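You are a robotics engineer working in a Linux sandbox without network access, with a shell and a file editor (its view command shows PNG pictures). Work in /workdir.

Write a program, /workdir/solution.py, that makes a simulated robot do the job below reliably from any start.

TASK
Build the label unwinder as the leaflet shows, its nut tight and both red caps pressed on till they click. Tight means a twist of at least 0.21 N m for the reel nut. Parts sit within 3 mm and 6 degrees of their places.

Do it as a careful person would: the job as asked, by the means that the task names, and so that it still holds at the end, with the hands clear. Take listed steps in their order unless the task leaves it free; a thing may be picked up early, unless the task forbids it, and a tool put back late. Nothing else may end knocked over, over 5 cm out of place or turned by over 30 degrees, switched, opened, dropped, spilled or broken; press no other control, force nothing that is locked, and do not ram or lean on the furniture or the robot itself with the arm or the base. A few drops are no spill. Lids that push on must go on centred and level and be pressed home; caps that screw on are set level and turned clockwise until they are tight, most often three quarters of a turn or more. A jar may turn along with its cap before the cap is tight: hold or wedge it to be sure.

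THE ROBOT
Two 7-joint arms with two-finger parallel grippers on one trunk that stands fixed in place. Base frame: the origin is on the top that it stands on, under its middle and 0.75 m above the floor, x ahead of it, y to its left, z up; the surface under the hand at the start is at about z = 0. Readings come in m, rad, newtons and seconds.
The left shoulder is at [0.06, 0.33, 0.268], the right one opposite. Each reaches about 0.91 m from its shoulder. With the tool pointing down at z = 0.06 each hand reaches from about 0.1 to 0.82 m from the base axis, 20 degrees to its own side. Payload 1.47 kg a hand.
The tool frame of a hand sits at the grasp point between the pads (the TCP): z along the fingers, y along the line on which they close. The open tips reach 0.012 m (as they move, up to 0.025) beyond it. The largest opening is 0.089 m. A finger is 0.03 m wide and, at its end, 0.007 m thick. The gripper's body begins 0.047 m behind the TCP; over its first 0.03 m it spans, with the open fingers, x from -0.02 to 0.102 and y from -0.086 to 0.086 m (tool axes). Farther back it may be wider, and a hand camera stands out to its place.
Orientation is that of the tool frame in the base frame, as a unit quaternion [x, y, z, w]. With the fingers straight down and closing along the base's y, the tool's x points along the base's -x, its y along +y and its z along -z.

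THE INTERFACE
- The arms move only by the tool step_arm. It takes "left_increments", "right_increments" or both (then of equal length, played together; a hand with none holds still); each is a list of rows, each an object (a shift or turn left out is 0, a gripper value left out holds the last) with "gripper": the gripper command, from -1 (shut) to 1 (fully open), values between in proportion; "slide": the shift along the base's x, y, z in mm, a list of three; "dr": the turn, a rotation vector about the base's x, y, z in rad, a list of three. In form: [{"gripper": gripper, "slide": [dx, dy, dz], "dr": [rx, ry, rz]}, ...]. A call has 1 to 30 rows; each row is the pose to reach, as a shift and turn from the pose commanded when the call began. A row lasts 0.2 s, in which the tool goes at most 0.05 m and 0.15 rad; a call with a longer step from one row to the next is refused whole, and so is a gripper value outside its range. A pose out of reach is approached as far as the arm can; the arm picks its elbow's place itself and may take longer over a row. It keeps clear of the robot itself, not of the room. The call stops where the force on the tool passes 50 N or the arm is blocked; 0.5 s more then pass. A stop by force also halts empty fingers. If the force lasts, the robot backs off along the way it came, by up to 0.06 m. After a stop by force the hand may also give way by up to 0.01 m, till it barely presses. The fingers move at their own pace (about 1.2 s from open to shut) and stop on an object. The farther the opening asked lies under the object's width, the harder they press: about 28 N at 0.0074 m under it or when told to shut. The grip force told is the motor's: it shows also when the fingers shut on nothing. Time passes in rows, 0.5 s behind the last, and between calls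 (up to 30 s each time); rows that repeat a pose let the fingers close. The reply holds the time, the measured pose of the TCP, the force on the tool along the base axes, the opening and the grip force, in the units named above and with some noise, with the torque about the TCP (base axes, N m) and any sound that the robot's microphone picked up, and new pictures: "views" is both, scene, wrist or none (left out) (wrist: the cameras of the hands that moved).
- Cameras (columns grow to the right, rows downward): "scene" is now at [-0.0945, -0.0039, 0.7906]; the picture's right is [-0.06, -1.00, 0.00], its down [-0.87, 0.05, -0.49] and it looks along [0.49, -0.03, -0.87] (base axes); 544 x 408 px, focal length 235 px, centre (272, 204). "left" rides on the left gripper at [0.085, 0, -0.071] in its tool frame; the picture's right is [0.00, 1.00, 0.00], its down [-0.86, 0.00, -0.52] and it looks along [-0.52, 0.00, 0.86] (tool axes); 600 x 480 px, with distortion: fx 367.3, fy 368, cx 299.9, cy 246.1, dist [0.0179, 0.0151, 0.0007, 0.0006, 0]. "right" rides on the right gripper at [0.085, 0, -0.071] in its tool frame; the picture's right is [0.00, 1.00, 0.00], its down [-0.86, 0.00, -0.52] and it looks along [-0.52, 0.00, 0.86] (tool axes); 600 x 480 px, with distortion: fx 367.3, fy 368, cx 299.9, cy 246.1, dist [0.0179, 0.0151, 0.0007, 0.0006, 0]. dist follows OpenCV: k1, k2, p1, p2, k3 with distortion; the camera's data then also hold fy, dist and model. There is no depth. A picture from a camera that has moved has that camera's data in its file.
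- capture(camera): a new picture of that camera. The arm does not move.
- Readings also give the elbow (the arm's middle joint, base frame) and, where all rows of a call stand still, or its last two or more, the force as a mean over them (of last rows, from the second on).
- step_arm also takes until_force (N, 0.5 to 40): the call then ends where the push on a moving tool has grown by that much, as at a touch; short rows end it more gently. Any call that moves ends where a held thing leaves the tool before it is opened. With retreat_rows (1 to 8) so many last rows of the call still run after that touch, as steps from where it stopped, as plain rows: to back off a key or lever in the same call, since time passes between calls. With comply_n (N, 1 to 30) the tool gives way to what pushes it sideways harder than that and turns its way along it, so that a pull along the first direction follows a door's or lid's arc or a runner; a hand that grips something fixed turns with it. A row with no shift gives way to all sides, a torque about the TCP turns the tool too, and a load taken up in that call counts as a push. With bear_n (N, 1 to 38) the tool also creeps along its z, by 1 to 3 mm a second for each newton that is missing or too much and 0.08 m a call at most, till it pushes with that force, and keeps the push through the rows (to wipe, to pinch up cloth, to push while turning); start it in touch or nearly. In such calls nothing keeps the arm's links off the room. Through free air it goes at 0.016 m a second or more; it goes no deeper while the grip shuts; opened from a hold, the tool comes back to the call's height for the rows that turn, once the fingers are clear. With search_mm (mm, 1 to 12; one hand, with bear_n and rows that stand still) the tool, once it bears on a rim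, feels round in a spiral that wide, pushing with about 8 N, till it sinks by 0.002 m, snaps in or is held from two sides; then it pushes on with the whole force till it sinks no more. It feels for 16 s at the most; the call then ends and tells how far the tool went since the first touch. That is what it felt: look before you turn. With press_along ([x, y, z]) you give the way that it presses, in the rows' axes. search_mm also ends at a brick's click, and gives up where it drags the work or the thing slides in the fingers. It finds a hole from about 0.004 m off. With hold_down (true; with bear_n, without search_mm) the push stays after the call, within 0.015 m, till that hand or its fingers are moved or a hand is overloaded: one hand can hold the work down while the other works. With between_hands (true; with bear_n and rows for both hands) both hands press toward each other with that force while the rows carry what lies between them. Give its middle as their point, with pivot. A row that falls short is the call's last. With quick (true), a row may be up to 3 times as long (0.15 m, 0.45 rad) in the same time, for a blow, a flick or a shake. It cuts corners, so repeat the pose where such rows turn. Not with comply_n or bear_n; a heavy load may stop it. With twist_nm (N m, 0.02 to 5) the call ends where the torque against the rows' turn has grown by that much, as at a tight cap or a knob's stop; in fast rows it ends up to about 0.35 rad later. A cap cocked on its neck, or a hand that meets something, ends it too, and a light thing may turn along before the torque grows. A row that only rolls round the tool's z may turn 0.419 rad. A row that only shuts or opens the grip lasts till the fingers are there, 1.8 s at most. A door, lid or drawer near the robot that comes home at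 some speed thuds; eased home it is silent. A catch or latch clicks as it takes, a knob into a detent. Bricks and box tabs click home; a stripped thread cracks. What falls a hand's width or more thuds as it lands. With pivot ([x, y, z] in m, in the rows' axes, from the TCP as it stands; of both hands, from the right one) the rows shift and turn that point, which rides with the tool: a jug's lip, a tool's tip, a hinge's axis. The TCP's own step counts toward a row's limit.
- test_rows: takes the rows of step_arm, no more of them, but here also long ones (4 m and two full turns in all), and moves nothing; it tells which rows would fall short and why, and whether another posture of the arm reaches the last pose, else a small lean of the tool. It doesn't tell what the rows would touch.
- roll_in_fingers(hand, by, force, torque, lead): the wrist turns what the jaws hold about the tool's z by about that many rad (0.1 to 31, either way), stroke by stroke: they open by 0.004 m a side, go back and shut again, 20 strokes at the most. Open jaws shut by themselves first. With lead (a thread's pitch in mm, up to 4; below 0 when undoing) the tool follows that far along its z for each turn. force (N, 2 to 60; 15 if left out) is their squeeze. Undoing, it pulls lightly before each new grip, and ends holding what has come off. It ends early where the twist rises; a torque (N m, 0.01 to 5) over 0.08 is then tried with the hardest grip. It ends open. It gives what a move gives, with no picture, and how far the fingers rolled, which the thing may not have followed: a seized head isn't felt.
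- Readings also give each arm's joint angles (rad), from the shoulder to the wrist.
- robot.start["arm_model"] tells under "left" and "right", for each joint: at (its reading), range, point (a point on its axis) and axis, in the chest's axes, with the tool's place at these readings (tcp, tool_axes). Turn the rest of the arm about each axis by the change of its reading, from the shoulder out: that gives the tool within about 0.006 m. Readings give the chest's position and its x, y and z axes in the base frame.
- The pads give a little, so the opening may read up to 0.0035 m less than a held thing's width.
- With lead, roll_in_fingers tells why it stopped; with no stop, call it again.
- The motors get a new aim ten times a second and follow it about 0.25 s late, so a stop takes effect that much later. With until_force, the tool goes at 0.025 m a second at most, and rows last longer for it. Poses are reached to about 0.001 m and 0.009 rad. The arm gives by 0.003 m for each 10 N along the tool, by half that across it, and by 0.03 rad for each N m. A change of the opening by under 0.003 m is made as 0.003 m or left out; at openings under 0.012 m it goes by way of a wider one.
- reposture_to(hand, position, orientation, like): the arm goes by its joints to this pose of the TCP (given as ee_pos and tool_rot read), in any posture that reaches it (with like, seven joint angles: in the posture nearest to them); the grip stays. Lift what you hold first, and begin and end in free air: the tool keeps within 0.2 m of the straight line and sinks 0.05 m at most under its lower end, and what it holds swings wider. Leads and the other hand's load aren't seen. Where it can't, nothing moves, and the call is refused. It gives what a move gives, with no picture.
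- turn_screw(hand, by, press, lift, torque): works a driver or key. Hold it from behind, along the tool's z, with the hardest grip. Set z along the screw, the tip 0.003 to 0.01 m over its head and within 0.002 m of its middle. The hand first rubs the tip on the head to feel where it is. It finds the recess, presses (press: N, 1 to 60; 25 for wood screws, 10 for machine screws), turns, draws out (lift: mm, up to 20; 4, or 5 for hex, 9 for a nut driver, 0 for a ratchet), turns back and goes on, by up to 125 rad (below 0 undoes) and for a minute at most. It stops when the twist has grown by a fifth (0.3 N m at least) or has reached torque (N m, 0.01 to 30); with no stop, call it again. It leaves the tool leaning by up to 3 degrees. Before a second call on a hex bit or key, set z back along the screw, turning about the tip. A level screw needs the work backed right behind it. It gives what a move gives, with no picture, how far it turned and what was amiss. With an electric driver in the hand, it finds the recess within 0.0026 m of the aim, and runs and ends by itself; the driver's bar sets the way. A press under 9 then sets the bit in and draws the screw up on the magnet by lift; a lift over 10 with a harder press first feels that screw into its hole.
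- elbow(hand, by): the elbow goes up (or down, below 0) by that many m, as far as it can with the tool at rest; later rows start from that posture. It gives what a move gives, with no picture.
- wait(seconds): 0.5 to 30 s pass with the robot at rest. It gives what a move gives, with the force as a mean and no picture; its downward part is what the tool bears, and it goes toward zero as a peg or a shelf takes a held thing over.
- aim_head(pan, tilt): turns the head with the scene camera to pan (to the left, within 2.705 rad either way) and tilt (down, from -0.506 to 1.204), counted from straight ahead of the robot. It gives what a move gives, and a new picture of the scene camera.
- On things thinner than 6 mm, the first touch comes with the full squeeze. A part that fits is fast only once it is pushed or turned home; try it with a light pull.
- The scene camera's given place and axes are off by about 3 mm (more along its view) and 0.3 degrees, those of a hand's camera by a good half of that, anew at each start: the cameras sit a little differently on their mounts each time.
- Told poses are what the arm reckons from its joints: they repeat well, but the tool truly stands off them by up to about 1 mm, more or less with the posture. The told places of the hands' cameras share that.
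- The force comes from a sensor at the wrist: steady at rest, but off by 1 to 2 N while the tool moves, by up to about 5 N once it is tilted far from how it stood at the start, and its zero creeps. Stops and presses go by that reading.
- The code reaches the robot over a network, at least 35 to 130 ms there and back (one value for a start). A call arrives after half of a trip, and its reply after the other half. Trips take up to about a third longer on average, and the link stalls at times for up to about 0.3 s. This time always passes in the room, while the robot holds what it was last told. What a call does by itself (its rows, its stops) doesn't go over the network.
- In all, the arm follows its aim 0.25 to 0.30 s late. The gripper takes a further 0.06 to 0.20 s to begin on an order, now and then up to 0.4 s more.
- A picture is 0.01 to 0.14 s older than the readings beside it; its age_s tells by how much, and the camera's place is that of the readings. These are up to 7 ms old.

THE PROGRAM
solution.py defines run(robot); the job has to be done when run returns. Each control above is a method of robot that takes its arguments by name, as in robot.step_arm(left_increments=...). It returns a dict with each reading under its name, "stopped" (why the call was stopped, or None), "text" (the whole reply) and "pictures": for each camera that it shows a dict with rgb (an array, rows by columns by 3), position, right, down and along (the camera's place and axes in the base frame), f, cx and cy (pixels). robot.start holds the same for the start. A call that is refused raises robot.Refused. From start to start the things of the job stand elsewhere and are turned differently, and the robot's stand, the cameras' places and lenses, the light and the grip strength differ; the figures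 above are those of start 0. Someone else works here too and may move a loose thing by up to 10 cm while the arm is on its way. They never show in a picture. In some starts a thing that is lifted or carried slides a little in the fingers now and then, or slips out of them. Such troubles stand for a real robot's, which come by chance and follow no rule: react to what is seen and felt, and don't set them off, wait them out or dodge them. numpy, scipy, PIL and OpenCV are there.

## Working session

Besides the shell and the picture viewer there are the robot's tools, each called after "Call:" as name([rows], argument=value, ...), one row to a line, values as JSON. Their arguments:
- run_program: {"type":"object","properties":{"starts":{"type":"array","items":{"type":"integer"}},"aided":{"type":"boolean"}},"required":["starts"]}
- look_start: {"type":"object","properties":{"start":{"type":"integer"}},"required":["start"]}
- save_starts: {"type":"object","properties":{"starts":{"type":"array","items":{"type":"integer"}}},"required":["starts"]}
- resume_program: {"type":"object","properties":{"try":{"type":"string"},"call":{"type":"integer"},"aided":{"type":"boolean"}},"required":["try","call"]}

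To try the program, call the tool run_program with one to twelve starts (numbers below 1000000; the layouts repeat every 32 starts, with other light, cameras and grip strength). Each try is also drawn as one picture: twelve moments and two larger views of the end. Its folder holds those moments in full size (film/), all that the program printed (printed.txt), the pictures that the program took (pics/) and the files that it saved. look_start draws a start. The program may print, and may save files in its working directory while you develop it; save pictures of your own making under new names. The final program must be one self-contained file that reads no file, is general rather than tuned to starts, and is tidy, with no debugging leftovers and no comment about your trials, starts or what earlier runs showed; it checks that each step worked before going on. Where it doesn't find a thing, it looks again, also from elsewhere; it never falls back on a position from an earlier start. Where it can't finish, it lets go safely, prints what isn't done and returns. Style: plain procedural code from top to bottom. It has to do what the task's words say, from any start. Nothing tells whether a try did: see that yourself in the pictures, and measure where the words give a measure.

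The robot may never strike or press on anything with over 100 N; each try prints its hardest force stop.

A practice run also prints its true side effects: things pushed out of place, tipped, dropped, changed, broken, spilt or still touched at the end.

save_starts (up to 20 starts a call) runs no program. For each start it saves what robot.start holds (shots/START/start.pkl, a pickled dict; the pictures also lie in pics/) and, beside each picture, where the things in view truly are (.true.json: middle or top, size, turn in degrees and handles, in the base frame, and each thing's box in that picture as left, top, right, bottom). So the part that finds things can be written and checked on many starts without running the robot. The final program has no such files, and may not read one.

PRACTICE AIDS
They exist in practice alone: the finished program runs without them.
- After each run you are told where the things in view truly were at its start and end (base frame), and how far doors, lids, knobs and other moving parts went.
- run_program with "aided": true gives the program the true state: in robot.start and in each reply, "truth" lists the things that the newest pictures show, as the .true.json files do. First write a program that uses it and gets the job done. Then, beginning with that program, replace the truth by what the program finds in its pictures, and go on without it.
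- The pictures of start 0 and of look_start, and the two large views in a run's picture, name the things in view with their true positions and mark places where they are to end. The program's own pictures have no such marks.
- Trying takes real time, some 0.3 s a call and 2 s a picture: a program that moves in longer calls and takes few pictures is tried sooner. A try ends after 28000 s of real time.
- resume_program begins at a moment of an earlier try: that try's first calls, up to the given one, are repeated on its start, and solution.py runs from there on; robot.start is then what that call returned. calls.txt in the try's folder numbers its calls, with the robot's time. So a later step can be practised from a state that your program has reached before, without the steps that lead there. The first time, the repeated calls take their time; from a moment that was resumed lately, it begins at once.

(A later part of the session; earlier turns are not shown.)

```bash
cd /workdir && cat src/f_find.py src/g_look.py
```

```text
# ---------------------------------------------------------------- finding the fixtures

def outline(half_x, half_y, height):
    """Points along a level rectangle."""
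    share = np.linspace(-1, 1, 9)[:-1]
    corners = np.concatenate([np.column_stack([share, -np.ones(8)]), np.column_stack([np.ones(8), share])])
    return np.column_stack([np.vstack([corners, -corners]) * [half_x, half_y], np.full(32, height)])


def fixture_marks(kind):
    """What colours to expect in and round the leaflet, a board or the base."""
    if kind == "leaflet":
        def sheet(across, up):
            return np.array([[a, u, 0] for a in across for u in up]) @ SHAPES[kind][0]["frame"].T + 0.0055 * UP
        along = np.linspace(-0.2, 0.2, 15)
        border = np.vstack([sheet(along, [0.007]), sheet([-0.203, 0.203], np.linspace(0.02, 0.3, 10))])
        beside = np.vstack([sheet(along, [0]) - [0, 0.009, 0], sheet([-0.218, 0.218], [0.005, 0.02, 0.035, 0.05])])
        return [("white", border, 1), ("white", sheet(along, [0.08, 0.16, 0.24]), 0.5), ("table", beside, 1)]
    half_x, half_y, half_z = SHAPES[kind][0]["half"]
    top = SHAPES[kind][0]["centre"][2] + half_z
    inside = np.vstack([outline(half_x - 0.007, half_y - 0.007, top), outline(half_x / 2, half_y / 2, top)])
    around = outline(half_x + 0.010, half_y + 0.010, 0.0)
    if kind == "base":
        return [("grey", inside, 1), ("teal", inside, any("seat" in disc for disc in known("disc"))), ("table", around, 0.5)]
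    return [("wood", inside, 1), ("teal", inside, 1.2 if kind == "reel board" else -1),
            ("table", inside, -1), ("table", around, 0.6)]


def rough_fixture(kind, pictures, middle, radius, solids):
    """The best place and turn for the leaflet, a board or the base, by colour alone."""
    masks = [open_view(picture, solids) for picture in pictures]
    poses = [(0.0, turn(yaw * UP)) for yaw in np.radians(np.arange(-180 if kind == "leaflet" else 0, 180, 3))]
    places, scores = sweep(pictures, masks, fixture_marks(kind), poses, middle, radius, 0.004)
    best = np.unravel_index(scores.argmax(), scores.shape)
    return thing(kind, places[best[1:]], poses[best[0]][1], support=float(scores[best]))


def exact_fixture(item, pictures, solids):
    """Refines a roughly known fixture, whichever way round it lies."""
    turns = np.pi * np.array({"leaflet": [0], "guide board": [0, 0.5, 1, 1.5]}.get(item["kind"], [0, 1]))
    return settle(item, pictures, [0.02, 0.02, 0.004, 0.004, 0.004, 0.1], [0.005, 0.005, 0.003, 0, 0, 0.02], solids, turns)


def calibrate(hand, pictures, sightings):
    """Finds how far the hand's camera sits off its told place, from where the base shows from several sides."""
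    rows = [np.hstack([np.eye(3)[:, :2], -picture["axes"]]) for picture in pictures] + [0.1 * np.eye(5)[2:]]
    seen = [item["place"] - picture["position"] + picture["told"] for item, picture in zip(sightings, pictures)]
    solution = np.linalg.lstsq(np.vstack(rows), np.concatenate(seen + [np.zeros(3)]), rcond=None)[0]
    state["mount"][hand] = solution[2:]
    for picture in pictures:
        mount(picture)
    return np.append(solution[:2], 0)


# ---------------------------------------------------------------- finding the parts

MATERIALS = dict(bush="brass", disc="teal", roll="white", nut="black", roller="white", cap="red", base="black")
# What tells a part's ends apart: a material, the points that show it, the way that these face,
# and how much it counts against a pose where they don't show it.
RING = heading(np.arange(24) * np.pi / 12)
END_MARKS = dict(cap=("hole", 0.001 * RING - 0.008 * UP, -UP, 0.3), roll=("teal", 0.028 * RING + 0.0145 * UP, RING, 0))


def depth_below(kind, frames):
    """How far a part reaches below its middle when it is turned so."""
    return -(frames[..., 2, :] @ skin(kind).T).min(-1)


def rest_frames(kind):
    """Ways in which a part may stand, lean or lie; the first is upright."""
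    if kind == "plate":
        yaws = turn(np.outer(np.arange(24) * np.pi / 24, UP))
        return np.concatenate([yaws, yaws @ turn([0, np.pi / 2, 0])])
    rings = [(0, 1), (22, 8), (46, 10), (70, 14), (90, 16)]
    rings += dict(nut=[(120, 10), (150, 6), (180, 1)], disc=[(153, 10), (180, 1)]).get(kind, [])
    return frame_along([np.sin(tilt) * heading(yaw) + np.cos(tilt) * UP for degrees, count in rings
                        for tilt in [np.radians(degrees)] for yaw in np.arange(count) * 2 * np.pi / count])


def widest(kind):
    return max(SHAPES[kind], key=lambda solid: solid["half"][0])


def part_marks(kind):
    """Points within the part, which show its colour, and points round it, which don't."""
    solid = widest(kind)
    radius, _, half = solid["half"]
    ring = heading(np.arange(10) * np.pi / 5)
    levels = np.linspace(-1, 1, 2 + int(half / 0.008)) * max(half - 0.002, 0)
    inside = np.vstack([solid["centre"] + (radius - 0.002) * ring + level * UP for level in levels])
    around = np.vstack([solid["centre"] + (radius + 0.008) * ring + level * UP for level in levels[[0, -1]]])
    return [(MATERIALS[kind], inside, 1), (MATERIALS[kind], around, -0.7)]


def colour_match(kind, places, frames, pictures, masks):
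    """How well the part's colour fills each pose in the pictures, from 0 to 1."""
    material, inside, _ = part_marks(kind)[0]
    total = weight = 0
    for picture, mask in zip(pictures, masks):
        pixels = project(picture, places[:, None] + inside @ np.swapaxes(frames, 1, 2))[0]
        total = total + sample(likeness(picture, material) * mask, pixels).sum(1)
        weight = weight + sample(mask, pixels).sum(1)
    return total / np.maximum(weight, 0.8 * len(inside))


def best_pose(kind, places, frames, pictures, masks, solids, beds):
    """Fits a part from all these starts, then again from round the best of them."""
    nudges = 0.0
    for spread, count, reaches in ((0, 0, (12, 9, 7, 5, 3, 2)), (1, 10, (9, 7, 5, 4, 3, 2, 1.5)), (0.4, 4, (4, 3, 2, 1.5))):
        if count:
            places, frames = np.repeat(places[:4], count, 0), np.repeat(frames[:4], count, 0)
            nudges = np.tile(scatter(spread * np.repeat([0.004, 0.3], 3), count), (len(places) // count, 1))
        places, frames, support = fit(kind, places, frames, pictures, [0.01, 0.01, 0.004, 0.5, 0.5, 0.5],
                                      solids, reaches, nudges, 0.6)
        support *= 0.4 + 0.6 * ramp(colour_match(kind, places, frames, pictures, masks), 0.1, 0.7)
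        room = distance_to(places[:, None] + skin(kind) @ np.swapaxes(frames, 1, 2), beds + solids).min(1)
        support *= ramp(room, -0.007, -0.002) * (1 - 0.25 * ramp(room, 0.002, 0.005)) * (0.97 + 0.03 * frames[:, 2, 2])
        order = np.argsort(-support)
        places, frames = places[order], frames[order]
        if support.max() > 0.8:
            break
    return thing(kind, places[0], frames[0], support=float(support.max()))


def find_part(kind, pictures, middle, radius, skip=()):
    """The likeliest pose of a further such part within `radius` of the middle, with its support from 0 to 1."""
    alike = [solid for item in others(skip) for solid in body(item)[item["kind"] == "base":]
             if item["kind"] == "leaflet" or MATERIALS.get(item["kind"]) == MATERIALS[kind]]
    masks = [open_view(picture, TRUNK + alike) for picture in pictures]
    solids, beds = covers(skip, middle, radius + 0.15), within(floors(skip), middle, 1.5 * radius + 0.1)
    frames = rest_frames(kind)
    depths, scores = depth_below(kind, frames), 0.0
    for level in BOARD_TOP * np.unique(np.round([top_of(solid) / BOARD_TOP for solid in beds])):
        places, layer = sweep(pictures, masks, part_marks(kind), list(zip(level + depths, frames)), middle, radius, 0.003)
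        heights = ground(places, skip)
        scores = np.where(np.abs(heights - level) <= BOARD_TOP / 2, layer, scores)
    places, scores = (places + heights[..., None] * UP).reshape(-1, 3), scores.reshape(len(frames), -1)
    promise, best = scores.max(0), thing(kind, middle, np.eye(3), support=0.0)
    for _ in range(6):
        if best["support"] > 0.68 or promise.max() < max(0.12, 0.4 * scores.max()):
            break
        apart = length((places - places[promise.argmax()])[:, :2])
        near = np.flatnonzero(apart < 0.012)
        marks = scores[:, near].max(1)
        chosen = np.union1d(np.flatnonzero(marks > marks.max() - 0.3), [0])
        starts = places[near[scores[chosen][:, near].argmax(1)]] + depths[chosen, None] * UP
        best = max(best, best_pose(kind, starts, frames[chosen], pictures, masks, solids, beds),
                   key=lambda item: item["support"])
        promise[apart < 0.02] = 0
    return at_rest(right_way_round(best, pictures, solids), skip)


def right_way_round(item, pictures, solids):
    """Turns a part end for end if the pictures show its mark at the other end."""
    if item["kind"] not in END_MARKS:
        return item
    material, points, normals, lack = END_MARKS[item["kind"]]
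    flipped = dict(item, place=point_of(item, 2 * widest(item["kind"])["centre"]),
                   frame=item["frame"] @ turn([np.pi, 0, 0]))

    def evidence(pose):
        spots, total = pose["place"] + points @ pose["frame"].T, 0.0
        for picture in pictures:
            pixels, eye = project(picture, spots)[0], picture["position"]
            facing = np.sum(unit(eye - spots) * (normals @ pose["frame"].T), 1)
            weights = ramp(facing, 0.15, 0.5) * sample(picture["clear"], pixels) * ~hidden(eye, spots, solids)
            total += weights @ (sample(likeness(picture, material), pixels) - lack)
        return total

    note("ends", item["kind"], evidence(item), evidence(flipped))
    return flipped if evidence(flipped) > evidence(item) + 0.7 else item


def at_rest(item, skip):
    """Tidies a part's pose: a part with like ends has its axis upward, and one that is all but upright stands so."""
    kind, place, frame = item["kind"], item["place"], item["frame"]
    if kind in ("bush", "roller") and frame[2, 2] < 0:
        frame = frame @ turn([np.pi, 0, 0])
    if frame[2, 2] > np.cos(0.04):
        frame = turn(bearing(frame[:, 0]) * UP)
        height = ground(place, skip) + depth_below(kind, frame)
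        place = np.append(place[:2], height if abs(height - place[2]) < 0.003 else place[2])
    return dict(item, place=place, frame=frame if kind == "plate" else frame_along(frame[:, 2]))


# ---------------------------------------------------------------- looking

CAMERA = np.array([0.085, 0.0, -0.071])
WIDE_VIEW = (0.33, 0.33)
BASE_VIEW = (0.26, 0.4)
CLOSE_VIEW = (0.18, 0.5)
BOARD_PARTS = {"reel board": ("disc", "disc", "roll", "bush"), "guide board": ("cap", "cap", "roller", "roller", "nut")}


def snap(camera):
    return develop(camera, command("capture", camera=camera)["pictures"][camera])


def viewpoints(hand, target, distance, slant, skip=()):
    """Postures from which the hand's camera sees the target, `slant` off the tool's z; each with its cost."""
    options = [(yaw, lean, stretch) for yaw in np.arange(24) * np.pi / 12
               for lean in (0, 0.25, -0.25) for stretch in (1, 1.25, 1.6)]
    frames = np.array([hand_frame(yaw, lean) for yaw, lean, _ in options])
    _, leans, stretches = np.transpose(options)
    sights = frames @ [-np.sin(slant), 0, np.cos(slant)]
    eyes = target - distance * stretches[:, None] * sights
    joints, gaps = postures(hand, eyes - frames @ CAMERA, frames, carried_balls(hand), obstacles(hand))
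    costs = 2 * np.abs(leans) + 2.5 * (stretches - 1) + 0.12 * np.abs(joints - joints_of(hand)).max(1)
    around = target + np.vstack([np.zeros(3), 0.008 * heading(np.arange(4) * np.pi / 2)])
    costs += 3 * hidden(eyes[:, None], around, covers(skip, target, 0.3)).mean(1)
    return joints, sights, np.where(gaps > 0.015, costs, np.inf)


def views(hand, target, view, count, skip=(), axis=UP):
    """Takes pictures of the target from sides that lie well apart; the first looks somewhat along the axis."""
    pictures = []
    while len(pictures) < count:
        joints, sights, costs = viewpoints(hand, target, *view, skip)
        if not pictures:
            costs = costs + 2 * ramp(np.abs(sights @ axis), 0.5, 0.1)
        for picture in pictures:
            apart = length(sights - unit(target - picture["position"]))
            costs = costs + 4 * np.maximum(0, 1 - apart / (1.5 * np.sin(view[1])))
        goal = next((joints[i] for i in np.argsort(costs)[:20] if np.isfinite(costs[i]) and route(hand, joints[i])), None)
        if goal is None:
            raise Trouble(f"the {hand} hand finds no place to look from")
        travel(hand, goal)
        pictures.append(snap(hand))
    return pictures


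def viewer(target, view):
    """The hand that has the better choice of views of the target; it is made ready."""
    choice = {hand: np.sum(viewpoints(hand, target, *view)[2] < 1.2) * (1.5 if hand == state["active"] else 1)
              for hand in HANDS}
    return use(max(choice, key=choice.get))


def use(hand):
    """Gives the table to this hand; the first time, its camera is measured against the base."""
    park(HANDS[hand == "left"])
    state["active"] = hand
    if hand not in state["mount"]:
        find_base(hand)
    return hand


def move_base(place, frame):
    """Notes where the base stands, and with it all that is fitted to it."""
    frame = turn(bearing(frame[:, 0]) * UP)
    base = known("base")[0]
    base.update(place=place * [1, 1, 0], frame=frame)
    for item in state["things"]:
        if "seat" in item:
            item.update(place=point_of(base, item["seat"]), frame=frame)


def find_base(hand):
    """Measures the base from three sides, and the hand's camera against it; looks round if it has moved."""
    base = known("base")[0]
    fitted = [item for item in state["things"] if "seat" in item]
    for radius in (0.14 if state["mount"] else 0.04, 0.14, 0.2):
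        pictures = views(hand, base["place"] + 0.04 * UP, BASE_VIEW, 3, [base] + fitted)
        if not state["mount"] or min(sight_base(picture)["support"] for picture in pictures) < 0.6:
            solids = covers([base] + fitted, base["place"], 0.35)
            rough = rough_fixture("base", pictures, base["place"], radius, solids)
            best = max((exact_fixture(rough, [picture], solids) for picture in pictures), key=lambda t: t["support"])
            if best["support"] > 0.35:
                move_base(best["place"], best["frame"])
        sightings = [sight_base(picture) for picture in pictures]
        note("find base", *sightings)
        if min(item["support"] for item in sightings) > 0.55:
            move_base(calibrate(hand, pictures, sightings), sightings[0]["frame"])
            state["pictures"] += pictures
            return
    raise Trouble("the base is not to be found")


def sight_base(picture):
    """The base as this one picture shows it, close to where it is known to stand."""
    base = known("base")[0]
    return settle(base, [picture], [0.01, 0.01, 0.003, 0.006, 0.006, 0.05], [0.005, 0.005, 0.003, 0, 0, 0.03],
                  covers([base], base["place"], 0.35))


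def inspect(item):
    """Looks at a loose part closely from two sides and notes its pose. Forgets it if it isn't there."""
    pictures = views(viewer(item["place"], CLOSE_VIEW), item["place"], CLOSE_VIEW, 2, [item], item["frame"][:, 2])
    seen = find_part(item["kind"], pictures, item["place"], 0.03, [item])
    note("inspect", seen)
    item.update(seen, sure=seen["support"] > 0.55)
    if not item["sure"]:
        state["things"] = others([item])
    return item["sure"]


def spot_part(kind, pictures, middle, radius):
    """Notes one more part of this kind from wide pictures, with a close look where they leave doubt."""
    item = find_part(kind, pictures, middle, radius)
    note("spot", item)
    if item["support"] < 0.42:
        return False
    state["things"].append(item)
    item["sure"] = item["support"] > 0.68 and item["frame"][2, 2] == 1
    return item["support"] > 0.68 or inspect(item)


def survey_board(board):
    """Measures a board and notes the parts on and round it that are still missing."""
    pictures = views(viewer(board["place"], WIDE_VIEW), board["place"], WIDE_VIEW, 2, [board])
    state["pictures"] += pictures
    solids = covers([board], board["place"], 0.35)
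    seen = exact_fixture(rough_fixture(board["kind"], pictures, board["place"], 0.04, solids), pictures, solids)
    board.update(place=seen["place"] * [1, 1, 0], frame=turn(bearing(seen["frame"][:, 0]) * UP))
    leaflet = known("leaflet")[0]
    pictures_so_far = state["pictures"]
    seen = rough_fixture("leaflet", pictures_so_far, leaflet["place"], 0.03, TRUNK)
    leaflet.update(exact_fixture(seen, pictures_so_far[1:], body(known("base")[0])))
    if board["kind"] == "guide board" and not known("plate"):
        plate = thing("plate", point_of(board, PLATE_IN_RACK), board["frame"], sure=True)
        state["things"].append(plate)
    for kind in BOARD_PARTS[board["kind"]]:
        state["last seen"][kind] = board["place"]
        if len(known(kind)) < BOARD_PARTS[board["kind"]].count(kind):
            spot_part(kind, pictures, board["place"], 0.19)


def survey():
    """Finds the leaflet, the base, the boards and the parts."""
    for hand in HANDS:
        park(hand)
    state["pictures"] = [snap("scene")]
    for kind in ("leaflet", "base") + BOARDS:
        item = rough_fixture(kind, state["pictures"], np.array([0.35, -0.02, 0]), 0.42, TRUNK + bodies())
        note("fixture", item)
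        state["things"].append(item)
    for kind in BOARDS[::-1]:
        survey_board(known(kind)[0])


def search(kind, near):
    """Looks for a part that has gone astray: round its last place first, then further afield."""
    fixtures = [item["place"] for name in BOARDS + ("base",) for item in known(name)]
    around = [near + 0.2 * heading(angle) for angle in np.arange(6) * np.pi / 3]
    for middle in [near] + sorted(fixtures, key=lambda place: length(place - near)) + around:
        middle = middle * [1, 1, 0]
        try:
            if spot_part(kind, views(viewer(middle, WIDE_VIEW), middle, WIDE_VIEW, 2), middle, 0.19):
                return
        except Trouble as trouble:
            print(trouble)
    raise Trouble(f"no {kind} is to be found")
```

```bash
cd /workdir && cat src/h_plan.py
```

```text
# ---------------------------------------------------------------- planning grips and places

# Where the jaws take a part: its width there, the two ends of that stretch along its axis,
# and how far down the axis the fingertips go in a grip from the top.
GRIPS = dict(bush=(0.032, -0.006, 0.006, -0.0035), disc=(0.024, -0.0075, 0.0105, -0.001),
             roll=(0.056, -0.021, 0.021, -0.002), nut=(0.0275, -0.003, 0.008, -0.003),
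             roller=(0.020, -0.0275, 0.0275, 0.005), cap=(0.016, -0.008, 0.006, -0.004),
             plate=(0.004, -0.030, 0.030, 0.006))
# The tilt from which a part that is let go falls back onto its foot.
STEADY = dict(bush=0.5, disc=0.3, roll=0.35, nut=0.4, roller=0.1, cap=0.4, plate=0.0)
PLATE_WIDTH = 0.044
PALM = 0.047
HOVER = 0.06
OVER_ALL = 0.12
RELEASE = 0.012


def cost_of(option):
    return option["cost"]


def in_hand(kind, width, slant, aside, depth, height):
    """A part between the pads, in the tool's axes. Its top leans towards the camera by `slant`; the point of its
    axis at `height` lies `aside` of the pads' middle and `depth` behind the fingertips."""
    by_its_faces = width == GRIPS["plate"][0]
    frame = turn([0, np.pi - slant, 0]) @ turn(by_its_faces * np.pi / 2 * UP)
    return thing(kind, [aside, 0, tip_reach(width) - depth] - height * frame[:, 2], frame, width=width, slant=slant)


def edge_holds():
    """Ways to pinch the plate by its side edges, which a plate that lies flat offers only to the fingertips."""
    found = []
    for slant in np.radians([-135, -90, -45, 45, 55, 65, 90, 135]):
        inward = np.sign(slant) * np.cos(slant)
        for bite in (0.0011, 0.003, 0.006):
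            aside = 0.015 * np.sign(round(inward, 3)) - bite * inward
            load = in_hand("plate", PLATE_WIDTH, slant, aside, bite * abs(np.sin(slant)), 0.008)
            found.append(dict(load, cost=0.6 - 100 * bite))
    return found


@functools.cache
def holds(kind, straight):
    """Firm ways to hold a part, in line with the tool or else at a slant, each with its cost."""
    width, low, high, tips = GRIPS[kind]
    asides = (0, -0.004, 0.004, -0.008, 0.008)
    if straight:
        options = [(slant, aside, depth, tips) for slant in ((0, -0.3, 0.3) if kind == "plate" else (0,))
                   for aside in asides + (-0.011, 0.011) for depth in (0, -0.002, -0.004)]
    elif kind == "plate":
        return edge_holds()
    else:
        slants = np.radians([20, 35, 45, 55, 65, 75, 90, 110, 135, 160, 180])
        heights = (low + high) / 2 + np.array([0, 0.014] if high > 0.025 else [0])
        options = [(side * slant, aside, depth, height) for side in (1, -1) for slant in slants
                   for aside in asides for depth in (0.003, 0.005, 0.007, 0.011, 0.02) for height in heights]
    found, balls = [], hand_balls(width + 0.004)
    for slant, aside, depth, height in options:
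        load = in_hand(kind, width, slant, aside, depth, height)
        line = load["place"] + np.linspace(low, high, 25)[:, None] * load["frame"][:, 2]
        on_pad = (high - low) * np.mean((np.abs(line[:, 0]) < 0.0135) & (line[:, 2] < tip_reach(width) - 0.001))
        if on_pad > 0.0045 and np.min(distance_to(balls[:, :3], body(load)) - balls[:, 3]) > 0:
            cost = 30 * abs(aside) + 80 * max(0, 0.012 - on_pad) + 100 * max(0, 0.007 * (not straight) - depth)
            found.append(dict(load, cost=cost + 2 * straight * abs(slant)))
    return found


def grips(item, loads):
    """The ways to take a part, as one of these loads, that the hand has room for; each with its cost."""
    if not loads:
        return []
    kind, width = item["kind"], loads[0]["width"]
    spins = turn(np.outer(np.arange(0, 24, 12 if kind == "plate" else 1) * np.pi / 12, UP))
    if kind in ("bush", "roller"):
        spins = np.concatenate([spins, turn([np.pi, 0, 0]) @ spins])
    frames = item["frame"] @ spins[:, None] @ np.array([load["frame"].T for load in loads])
    fit_for_use = (frames[..., 2, 2] < -np.cos(1.15)) & (np.abs(frames[..., 2, 1]) < 0.45) & (frames[..., 2, 0] > -0.8)
    loads, frames = [loads[i] for i in np.nonzero(fit_for_use)[1]], frames[fit_for_use]
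    if not loads:
        return []
    places = item["place"] - apply(frames, np.array([load["place"] for load in loads]))
    beds, standing = within(floors([item]), item["place"], 0.15), covers([item], item["place"], 0.25)
    costs = np.array([load["cost"] for load in loads]) + 2 * np.abs(frames[:, 2, 1]) + 0.3 * (1 + frames[:, 2, 2])
    for place, frame in state["failed grips"]:
        costs += 1.5 * (length(places - place) < 0.006) * (length(turn_between(frames, frame)) < 0.5)
    shut = balls_gap(places, frames, hand_balls(width), beds)
    found = []
    for spare in (0.016, 0.009, 0.005):
        balls, some = hand_balls(width + spare), np.flatnonzero(shut > 0.0008)
        low = np.minimum(shut[some], balls_gap(places[some], frames[some], balls, beds))
        gap = np.min([balls_gap(places[some] + offset, frames[some], balls, standing)
                      for offset in (0, -0.02 * frames[some, :, 2], -0.04 * frames[some, :, 2], 0.03 * UP)], 0)
        extra = 2 * ramp(gap, 0.008, 0) ** 2 + 0.4 * ramp(gap, 0.02, 0) + ramp(low, 0.003, 0) + ramp(spare, 0.016, 0) ** 2
        found += [dict(place=places[i], frame=frames[i], load=loads[i], opening=width + spare, cost=costs[i] + more)
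                  for i, more, fine in zip(some, extra, (low > 0.0008) & (gap > 0.0005)) if fine]
    return found


def reachable(hand, options, skip, offsets):
    """Those poses that the arm can take, also when shifted by the offsets; the first offset gives their joints."""
    if not options:
        return []
    places, frames = (np.array([option[key] for option in options]) for key in ("place", "frame"))
    wrist, solids = hand_balls(0.03)[-3:], obstacles(hand, skip)
    joints, gaps = zip(*(postures(hand, places + frames @ own + world, frames, wrist, solids) for own, world in offsets))
    gaps = np.min(gaps, 0)
    extra = ramp(gaps, 0.04, 0) + 0.06 * np.abs(joints[0] - joints_of(hand)).max(1) + 0.4 * (hand != state["active"])
    return sorted((dict(options[i], hand=hand, joints=joints[0][i], cost=options[i]["cost"] + extra[i])
                   for i in np.flatnonzero(gaps > 0.008)), key=cost_of)


def reachable_grips(hand, item, options):
    options = sorted(options, key=cost_of)[:500]
    return reachable(hand, options, [item], [(-HOVER * UP, 0), (0 * UP, 0), (0 * UP, HOVER * UP)])


def upright(load, yaw):
    """The tool's frame that holds its load upright, turned to yaw."""
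    return turn(np.multiply.outer(yaw, UP)) @ load["frame"].T


def release_height(load, seat):
    """How high a part's middle is when it is let go: on its seat, unless the spindle would meet the palm first."""
    over_spindle = np.array_equal(seat[:2], SPINDLE[:2])
    return max(seat[2], over_spindle * (SPINDLE[2] + 0.003 - PALM - load["place"][2]))


def entry_of(seat):
    """The top of the spindle, pin or slot that belongs to a seat."""
    return min([SPINDLE, SLOT, *PINS], key=lambda top: length((top - seat)[:2]))


def fittings(hand, load, seat):
    """The ways in which this hand can put its load on the seat, with the joints for a look beforehand."""
    kind, base = load["kind"], known("base")[0]
    yaws = bearing(base["frame"][:, 0]) + np.arange(0, 24, 12 if kind == "plate" else 1) * np.pi / 12
    frames = upright(load, yaws)
    height = release_height(load, seat)
    places = point_of(base, seat * [1, 1, 0] + height * UP) - frames @ load["place"]
    swings = np.linspace(-1, 1, 5) if kind == "nut" else [0]
    gaps = np.min([balls_gap(places, turn(swing * UP) @ frames, hand_balls(load["width"] + RELEASE), bodies())
                   for swing in swings], 0)
    towards = frames[:, :, 0] @ (base["place"] - point_of(base, seat))
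    costs = ramp(gaps, 0.01, 0) - 8 * np.minimum(towards, 0) + 0.4 * (frames[:, :, 0] @ base["frame"][:, 0]) ** 4
    options = [dict(place=place, frame=frame, yaw=yaw, cost=cost)
               for place, frame, yaw, cost, gap in zip(places, frames, yaws, costs, gaps) if gap > 0.0015]
    bottom, entry = height - depth_below(kind, np.eye(3)), entry_of(seat)[2]
    back = np.array([0.012 - SHAPES[kind][0]["half"][:2].max() * (1.3 if kind == "disc" else 1), 0, 0])
    look = max(entry + 0.04, OVER_ALL) - bottom
    return reachable(hand, options, [], [(back, look * UP), (0 * UP, (entry - bottom) * UP), (0 * UP, 0)])


def free_spots(kind, skip):
    """Level places on the table and the boards with nothing near, each with its distance from things."""
    base, scene = known("base")[0], state["pictures"][0]
    spots = np.array([[x, y, 0] for x in np.arange(0.1, 0.7, 0.025) for y in np.arange(-0.55, 0.45, 0.025)])
    radius = length(skin(kind)[:, :2]).max()
    slabs = [dict(solid, half=solid["half"] + UP) for name in BOARDS for solid in body(known(name)[0])[:1]]
    edge = distance_to(spots, slabs)
    bare = sample(cv2.blur(likeness(scene, "table") * scene["clear"], (9, 9)), project(scene, spots)[0])
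    close = distance_to(spots, slabs + body(base)) < 0.15
    spots[edge < 0, 2] = BOARD_TOP
    room = distance_to(spots + 0.012 * UP, covers(skip, base["place"], 1) + walls())
    fine = (np.abs(edge) > radius + 0.012) & ((edge < 0) | (bare > 0.6)) & close & (room > radius + 0.03)
    return spots[fine], np.minimum(room, np.where(edge > 0, edge + 0.03, 1))[fine]


def stances(load):
    """Leans of the hand at which it can leave its load on a flat top, standing or else lying; cheapest first."""
    kind, found = load["kind"], []
    balls = np.vstack([hand_balls(load["width"]), hand_balls(load["width"] + RELEASE)])
    slant = np.arctan2(load["frame"][0, 2], -load["frame"][2, 2])
    for lean in np.append(np.radians(np.arange(-50, 70, 5)), np.clip(slant, -0.87, 1.15)):
        frame, tilt = hand_frame(0.0, lean), abs(wrap(slant - lean))
        height = depth_below(kind, frame @ load["frame"]) - frame[2] @ load["place"]
        drop = max(0, 0.0015 - np.min(height + balls[:, :3] @ frame[2] - balls[:, 3]))
        if tilt <= STEADY[kind]:
            cost = (tilt / max(STEADY[kind], 0.01)) ** 2
        elif abs(tilt - np.pi / 2) < 0.35 and kind not in ("bush", "disc"):
            cost = 5 + 4 * abs(tilt - np.pi / 2)
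        else:
            continue
        if drop < 0.003:
            found.append(dict(lean=lean, height=height + drop, drop=drop, cost=cost + 300 * drop + 0.6 * lean ** 2))
    return sorted(found, key=cost_of)


def resting_places(hand, load, seat, skip=()):
    """Where this hand can set its load down so that a hand that serves the seat can take it from above."""
    kind = load["kind"]
    spots, room = free_spots(kind, skip)
    straight = holds(kind, True)[0]
    served = np.zeros(len(spots), bool)
    for taker in HANDS:
        if fittings(taker, straight, seat):
            for yaw in (0.0, np.pi):
                frames = np.tile(hand_frame(yaw), (len(spots), 1, 1))
                served |= np.all([postures(taker, spots + height * UP, frames, hand_balls(0.05)[-6:],
                                           obstacles(taker, skip))[1] > 0.015 for height in (0.03, 0.13)], 0)
    costs = 8 * np.maximum(0, 0.09 - room) + length(spots - pose_of(hand)[0]) + 10 * ~served
    order = np.argsort(costs)[:60]
    balls = hand_balls(load["width"] + RELEASE)
    for stance in stances(load)[:12:2]:
        frames = np.repeat([hand_frame(yaw, stance["lean"]) for yaw in np.arange(12) * np.pi / 6], len(order), 0)
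        places = np.tile(spots[order], (12, 1)) - (frames @ load["place"]) * [1, 1, 0] + stance["height"] * UP
        gaps = balls_gap(places, frames, balls, covers(skip, known("base")[0]["place"], 1))
        gaps[balls_gap(places, frames, balls, floors(skip)) < 0.001] = 0
        options = [dict(stance, place=place, frame=frame, cost=stance["cost"] + cost + ramp(gap, 0.03, 0))
                   for place, frame, cost, gap in zip(places, frames, np.tile(costs[order], 12), gaps) if gap > 0.008]
        options = reachable(hand, options, skip, [(0 * UP, 0.05 * UP), (0 * UP, 0), (-HOVER * UP, 0)])
        if options:
            return options
    return []


def plan_grip(item, seat):
    """The best way to take a part: straight, by a hand that can fit it, or else so as to set it down afresh."""
    kind = item["kind"]
    straight = grips(item, holds(kind, True))
    served = {}
    for grip in sorted((grip for hand in HANDS for grip in reachable_grips(hand, item, straight)), key=cost_of):
        key = grip["hand"], grip["load"]["slant"], round(grip["load"]["place"][0], 3)
        if grip["cost"] < 3.2 and key not in served:
            served[key] = fittings(grip["hand"], grip["load"], seat)
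            if served[key]:
                return dict(grip, direct=True)
    options = []
    for loads in (holds(kind, True), holds(kind, False)):
        options += grips(item, [dict(load, cost=load["cost"] + way["cost"]) for load in loads for way in stances(load)[:1]])
    for grip in sorted((grip for hand in HANDS for grip in reachable_grips(hand, item, options)[:8]), key=cost_of):
        if resting_places(grip["hand"], grip["load"], seat, [item]):
            return dict(grip, direct=False, cost=grip["cost"] + 3)
    return None
```

```bash
cd /workdir && cat src/i_work.py
```

```text
# ---------------------------------------------------------------- taking and setting down

def holding(hand):
    load, opening = state["load"][hand], opening_of(hand)
    return load is not None and max(0.0012, load["width"] - 0.0045) < opening < load["width"] + 0.0025


def check_hold(hand):
    if not holding(hand):
        raise Trouble(f"the {state['load'][hand]['kind']} has left the fingers")


def in_world(hand):
    """The held part in the base frame."""
    load, (tcp, frame) = state["load"][hand], pose_of(hand)
    return thing(load["kind"], tcp + frame @ load["place"], frame @ load["frame"], sure=False)


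def measure_load(hand, picture):
    """Sees how the part really sits between the fingers."""
    check_hold(hand)
    load, (tcp, frame) = state["load"][hand], picture["tool"]
    half, tip = load["width"] / 2, tip_reach(opening_of(hand))
    fingers = [box([-0.015, low, tip - 0.06], [0.015, low + 0.01, tip]) for low in (half, -half - 0.01)]
    own = dict(picture, position=(picture["position"] - tcp) @ frame, axes=frame.T @ picture["axes"],
               clear=np.pad(np.ones(np.subtract(picture["clear"].shape, 8), np.float32), 4))
    swivel = 0.01 if load["kind"] == "plate" else 0.04
    seen = settle(load, [own], [0.004, 0.001, 0.001, 0.005, swivel, 0.005], [0.004, 0.0005, 0.003, 0, 0.1, 0], fingers)
    if seen["support"] < 0.55:
        slid = settle(load, [own], [0.01, 0.001, 0.01, 0.005, 0.2, 0.005], [0.01, 0.0005, 0.01, 0, 0.3, 0], fingers, count=60)
        note("slid", slid, load)
        seen = slid if slid["support"] > seen["support"] + 0.1 else seen
    note("load", seen, load)
    load.update(seen)


def let_go(hand):
    """Opens the fingers a little; the part is noted where it was left."""
    check_hold(hand)
    item = in_world(hand)
    set_opening(hand, state["load"][hand]["width"] + RELEASE)
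    state["load"][hand] = None
    state["things"].append(item)
    return item


def last_look(hand, item):
    """Where a part stands, as seen from right above it just before it is taken."""
    picture = snap(hand)
    solids = covers([item], item["place"], 0.2) + within(floors([item]), item["place"], 0.1)
    seen = settle(item, [picture], [0.005, 0.005, 0.0003, 0.01, 0.01, 0.05], [0.004, 0.004, 0, 0, 0, 0.05], solids)
    note("hover", seen, item)
    if seen["support"] < (0.4 if item["kind"] == "plate" else 0.5) or length(seen["place"] - item["place"]) > 0.006:
        item["sure"] = False
        raise Trouble(f"the {item['kind']} is not where it was")
    if right_way_round(seen, [picture], solids) is not seen:
        item["sure"] = False
        raise Trouble(f"the {item['kind']} is the other way round")
    return seen["place"]


def pick_up(item, grip):
    """Takes a part as planned and lifts it clear."""
    hand, frame = use(grip["hand"]), grip["frame"]
    travel(hand, grip["joints"])
    set_opening(hand, grip["opening"])
    place = grip["place"] + (last_look(hand, item) - item["place"]) * [1, 1, 0]
    for back in (0.02, 0):
        reply = glide(hand, place - back * frame[:, 2], frame, until_force=3, rest=1)
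        if reply["stopped"]:
            break
    if length(pose_of(hand)[0] - place) < 0.0025:
        play(hand, [dict(gripper=-1)])
        tcp, facing = pose_of(hand)
        state["load"][hand] = dict(grip["load"], place=grip["load"]["place"] + (place - tcp) @ facing * [1, 0, 1],
                                   direct=grip["direct"])
    note("grip", hand, pose_of(hand)[0] - place, opening_of(hand), reply["stopped"])
    if not holding(hand):
        state["load"][hand], item["sure"] = None, False
        state["failed grips"].append((grip["place"], frame))
        set_opening(hand, grip["opening"])
        glide(hand, place - HOVER * frame[:, 2], frame)
        raise Trouble(f"the fingers did not get round the {item['kind']}")
    state["things"] = others([item])
    base = known("base")[0]
    post = point_of(base, entry_of((item["place"] - base["place"]) @ base["frame"])) - item["place"]
    rise = post[2] + depth_below(item["kind"], item["frame"]) + 0.01 if length(post[:2]) < 0.005 else 0
    shift(hand, max(rise, 0.025) * UP, step=0.008)
    check_hold(hand)
    shift(hand, (HOVER - 0.025) * UP, rest=1)
    measure_load(hand, snap(hand))


def set_down(hand, seat):
    """Leaves the held part on a free spot, on its foot if that can be done."""
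    options = resting_places(hand, state["load"][hand], seat)
    rest = next((option for option in options[:20] if route(hand, option["joints"])), None)
    if rest is None:
        raise Trouble(f"there is no place to set the {state['load'][hand]['kind']} down")
    note("set down", rest["place"], np.degrees(rest["lean"]), rest["drop"], rest["cost"])
    travel(hand, rest["joints"])
    glide(hand, rest["place"] + 0.012 * UP, rest["frame"], until_force=3)
    glide(hand, rest["place"] - 0.001 * UP, rest["frame"], until_force=2, step=0.002)
    let_go(hand)
    shift(hand, -HOVER * rest["frame"][:, 2], step=0.012)


def loose(kind):
    return [item for item in known(kind) if "seat" not in item]


def take(kind, seat):
    """Gets a part of this kind into a hand or, if one of them is missing, looks for that first."""
    for item in loose(kind):
        if not item["sure"] and not inspect(item):
            state["last seen"][kind] = item["place"]
    if len(known(kind)) < [name for name, _ in STEPS].count(kind):
        return search(kind, state["last seen"][kind])
    plans = [(item, grip) for item in loose(kind) for grip in [plan_grip(item, seat)] if grip]
    if not plans:
        for item in loose(kind):
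            item["sure"] = False
        raise Trouble(f"there is no way to take the {kind}")
    item, grip = min(plans, key=lambda plan: plan[1]["cost"])
    note("plan", item, grip["hand"], grip["direct"], np.degrees(grip["load"]["slant"]), grip["load"]["place"], grip["opening"], grip["cost"])
    pick_up(item, grip)


# ---------------------------------------------------------------- fitting

def line_up(hand, seat):
    """Finds, by one picture of both, the pose in which the held part just meets its spindle, pin or slot."""
    load = state["load"][hand]
    plan = next((plan for plan in fittings(hand, load, seat) if route(hand, plan["joints"])), None)
    if plan is None:
        load["direct"] = False
        raise Trouble(f"the {hand} hand cannot bring the {load['kind']} to its place")
    travel(hand, plan["joints"])
    picture = snap(hand)
    measure_load(hand, picture)
    base = sight_base(picture)
    note("base", base, known("base")[0])
    if base["support"] < 0.45:
        find_base(hand)
        raise Trouble("the base is not where it was")
    frame = upright(load, plan["yaw"] + wrap(bearing(base["frame"][:, 0]) - bearing(known("base")[0]["frame"][:, 0])))
    move_base(base["place"], base["frame"])
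    return point_of(base, entry_of(seat)) + depth_below(load["kind"], np.eye(3)) * UP - frame @ load["place"], frame


def lower(hand, aim, frame):
    """Lowers the tool slowly to the aim or till it meets something. Gives the height that is left."""
    left = pose_of(hand)[0][2] - aim[2]
    for short in np.append(np.arange(left - 0.027, 0.002, -0.027), 0):
        if left > 0 and glide(hand, aim + short * UP, frame, until_force=3.5, step=0.001)["stopped"]:
            break
    check_hold(hand)
    return pose_of(hand)[0][2] - aim[2]


def slide_on(hand, seat):
    """Lowers the held part onto its spindle or pin or into the slot, feeling for the way wherever it catches."""
    entry, frame = line_up(hand, seat)
    load = state["load"][hand]
    end = entry[2] - entry_of(seat)[2] - depth_below(load["kind"], np.eye(3)) + release_height(load, seat) - 0.001
    glide(hand, entry + 0.015 * UP, frame, until_force=6)
    glide(hand, entry + 0.003 * UP, frame, until_force=6, step=0.003)
    aim, before, searches = np.append(entry[:2], end), np.inf, 0
    while searches < 3:
        left = lower(hand, aim, frame)
        note("left", left, (pose_of(hand)[0] - entry) @ frame, state["reading"][hand + "_force"])
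        if left < 0.0035:
            return
        if left < before - 0.001:
            play(hand, [{}] * 4, bear_n=5, comply_n=1, press_along=[0, 0, -1])
        else:
            at_entry = pose_of(hand)[0][2] > entry[2] - 0.005
            reply = play(hand, [{}] * 3, bear_n=6, search_mm=4 if at_entry else 2, press_along=[0, 0, -1])
            note("search", (pose_of(hand)[0] - entry) @ frame, str(reply["stopped"])[28:])
            searches += 1
        aim, before = np.append(pose_of(hand)[0][:2], end), left
    if pose_of(hand)[0][2] > end + 0.0035:
        shift(hand, (entry[2] + 0.015 - pose_of(hand)[0][2]) * UP, step=0.004)
        raise Trouble(f"the {load['kind']} did not go on")


def tighten(hand, nut):
    """Screws the nut down until the twist is well above what tight asks for. Tells whether it got so far."""
    frame = hand_frame(bearing(pose_of(hand)[1][:, 0]))
    place = nut["place"] - frame @ holds("nut", True)[0]["place"]
    set_opening(hand, GRIPS["nut"][0] + RELEASE)
    glide(hand, place * [1, 1, 0] + pose_of(hand)[0] * UP, frame, until_force=3, step=0.01)
    glide(hand, place, frame, until_force=3, step=0.004)
    for turns in (3, 3, 2, 1):
        reply = command("roll_in_fingers", hand=hand, by=2 * np.pi * turns, force=20, torque=0.32, lead=1.25)
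        note("roll", pose_of(hand)[0] - place, reply["fingers rolled"], reply["stopped"], reply.get("heard"))
        if reply["stopped"]:
            break
    return "torque asked" in str(reply["stopped"])


def press_cap(hand, cap):
    """Presses the cap home with the shut fingertips, harder and harder. Tells whether it has clicked."""
    frame = hand_frame(bearing(pose_of(hand)[1][:, 0]))
    place = cap["place"] + (0.012 + tip_reach(0)) * UP
    shift(hand, (place[2] + 0.001 - pose_of(hand)[0][2]) * UP, step=0.01, until_force=6)
    play(hand, [dict(gripper=-1)])
    glide(hand, place, frame)
    shift(hand, -0.01 * UP, until_force=3, step=0.001)
    for force in (15, 26, 38, 38):
        if not state["clicked"]:
            play(hand, [{}] * 8, bear_n=force)
            note("press", force, pose_of(hand)[0], state["reading"].get(hand + "_mean force"))
    shift(hand, 0.015 * UP, step=0.005)
    return state["clicked"]


def sight_on_post(item, seat, pictures):
    """Notes where on its post the pictures show a part; gives its height over the seat, or None if it isn't there."""
    base = known("base")[0]
    item.update(place=point_of(base, seat), frame=base["frame"])
    sightings = [sight_base(picture) for picture in pictures]
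    base = max(sightings, key=lambda sighting: sighting["support"])
    if base["support"] < 0.45:
        return None
    move_base(base["place"], base["frame"])
    solids = covers([item], item["place"], 0.2)
    room = entry_of(seat)[2] + depth_below(item["kind"], np.eye(3)) - seat[2]
    tries = [settle(dict(item, place=point_of(base, seat + height * UP), frame=base["frame"]), pictures,
                    [0.001, 0.001, 0.004, 0.03, 0.03, 0.03], [0.001, 0.001, 0.004, 0, 0, 0], solids, count=6)
             for height in np.arange(0, room, 0.006)]
    seen = max(tries, key=lambda sighting: sighting["support"])
    miss = (seen["place"] - base["place"]) @ base["frame"] - seat
    note("confirm", seen["support"], base["support"], miss, np.degrees(bearing(base["frame"][:, 0])))
    if seen["support"] < 0.45 or length(miss[:2]) > 0.003:
        return None
    item.update(place=point_of(known("base")[0], seat + miss * UP), frame=known("base")[0]["frame"], sure=True)
    return miss[2]


def seated(hand, item, seat):
    """Draws the hand back and sees whether the part is down on its seat, from more sides if there is doubt."""
    shift(hand, (0.165 - pose_of(hand)[0][2]) * UP, step=0.02, rest=1)
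    over = joints_of(hand)
    height = sight_on_post(item, seat, [snap(hand)])
    if height is None or abs(height) > 0.0018:
        height = sight_on_post(item, seat, views(hand, point_of(known("base")[0], seat), CLOSE_VIEW, 2, [item]))
        travel(hand, over)
    if height is None:
        raise Trouble(f"the {item['kind']} is not on its post")
    return height < 0.0025


def fit_part(hand, seat):
    """Puts the held part in its place and makes it fast."""
    kind, state["clicked"] = state["load"][hand]["kind"], False
    slide_on(hand, seat + dict(nut=0.007, cap=0.002).get(kind, 0) * UP)
    item = let_go(hand)
    fasten = dict(nut=tighten, cap=press_cap).get(kind)
    for _ in range(3 if fasten else 1):
        fast = fasten is None or fasten(hand, item)
        if seated(hand, item, seat) and fast:
            item["seat"] = seat
            return
    if fasten:
        raise Failure(f"the {kind} is on its post but does not get fast")
    raise Trouble(f"the {kind} is stuck above its seat")


# ---------------------------------------------------------------- the job

STEPS = ([(kind, np.append(SPINDLE[:2], height)) for kind, height in
          (("bush", 0.022), ("disc", 0.0385), ("roll", 0.052), ("disc", 0.0835), ("nut", 0.102))]
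         + [(kind, np.append(pin[:2], height)) for kind, height in (("roller", 0.0435), ("cap", 0.080)) for pin in PINS]
         + [("plate", np.append(SLOT[:2], 0.046))])


def carrier():
    """The hand that holds a part, if any. A part that has slipped out of a hand is noted as astray."""
    for hand in HANDS:
        if holding(hand):
            return hand
        if state["load"][hand]:
            state["last seen"][state["load"][hand]["kind"]] = in_world(hand)["place"]
            state["load"][hand] = None
    return None


def do_step(kind, seat):
    """Takes a part and fits it. One that is held badly is set down first and gripped anew."""
    mishaps = 0
    for _ in range(30):
        hand = carrier()
        try:
            if hand is None:
                take(kind, seat)
            elif state["load"][hand]["direct"]:
                return fit_part(hand, seat)
            else:
                set_down(hand, seat)
        except Trouble as trouble:
            print(f"Trying again: {trouble}.")
            mishaps += 1
            if mishaps == 9:
                break
            if hand and holding(hand) and mishaps % 3 == 0:
                state["load"][hand]["direct"] = False
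    raise Failure(f"the {kind} could not be fitted")


def clear_hands(seat):
    """Sets down what a hand still holds and folds the arms away."""
    try:
        if carrier():
            set_down(carrier(), seat)
        for hand in HANDS:
            park(hand)
    except Trouble as trouble:
        print(f"The hands stay where they are: {trouble}.")


def run(robot):
    state.update({"robot": robot, "reading": robot.start, "arm_model": robot.start["arm_model"],
                  "chest": np.array(robot.start["chest position"]), "things": [], "load": dict.fromkeys(HANDS),
                  "mount": {}, "table colour": {}, "active": "right", "failed grips": [], "last seen": {},
                  "clicked": False})
    waiting = list(STEPS)
    try:
        survey()
        while waiting:
            do_step(*waiting[0])
            waiting.pop(0)
        print("The unwinder is built.")
    except (Trouble, Failure) as cause:
        print(f"Stopped: {cause}. Not fitted: {', '.join(kind for kind, _ in waiting)}.")
    clear_hands((waiting or STEPS)[0][1])
```

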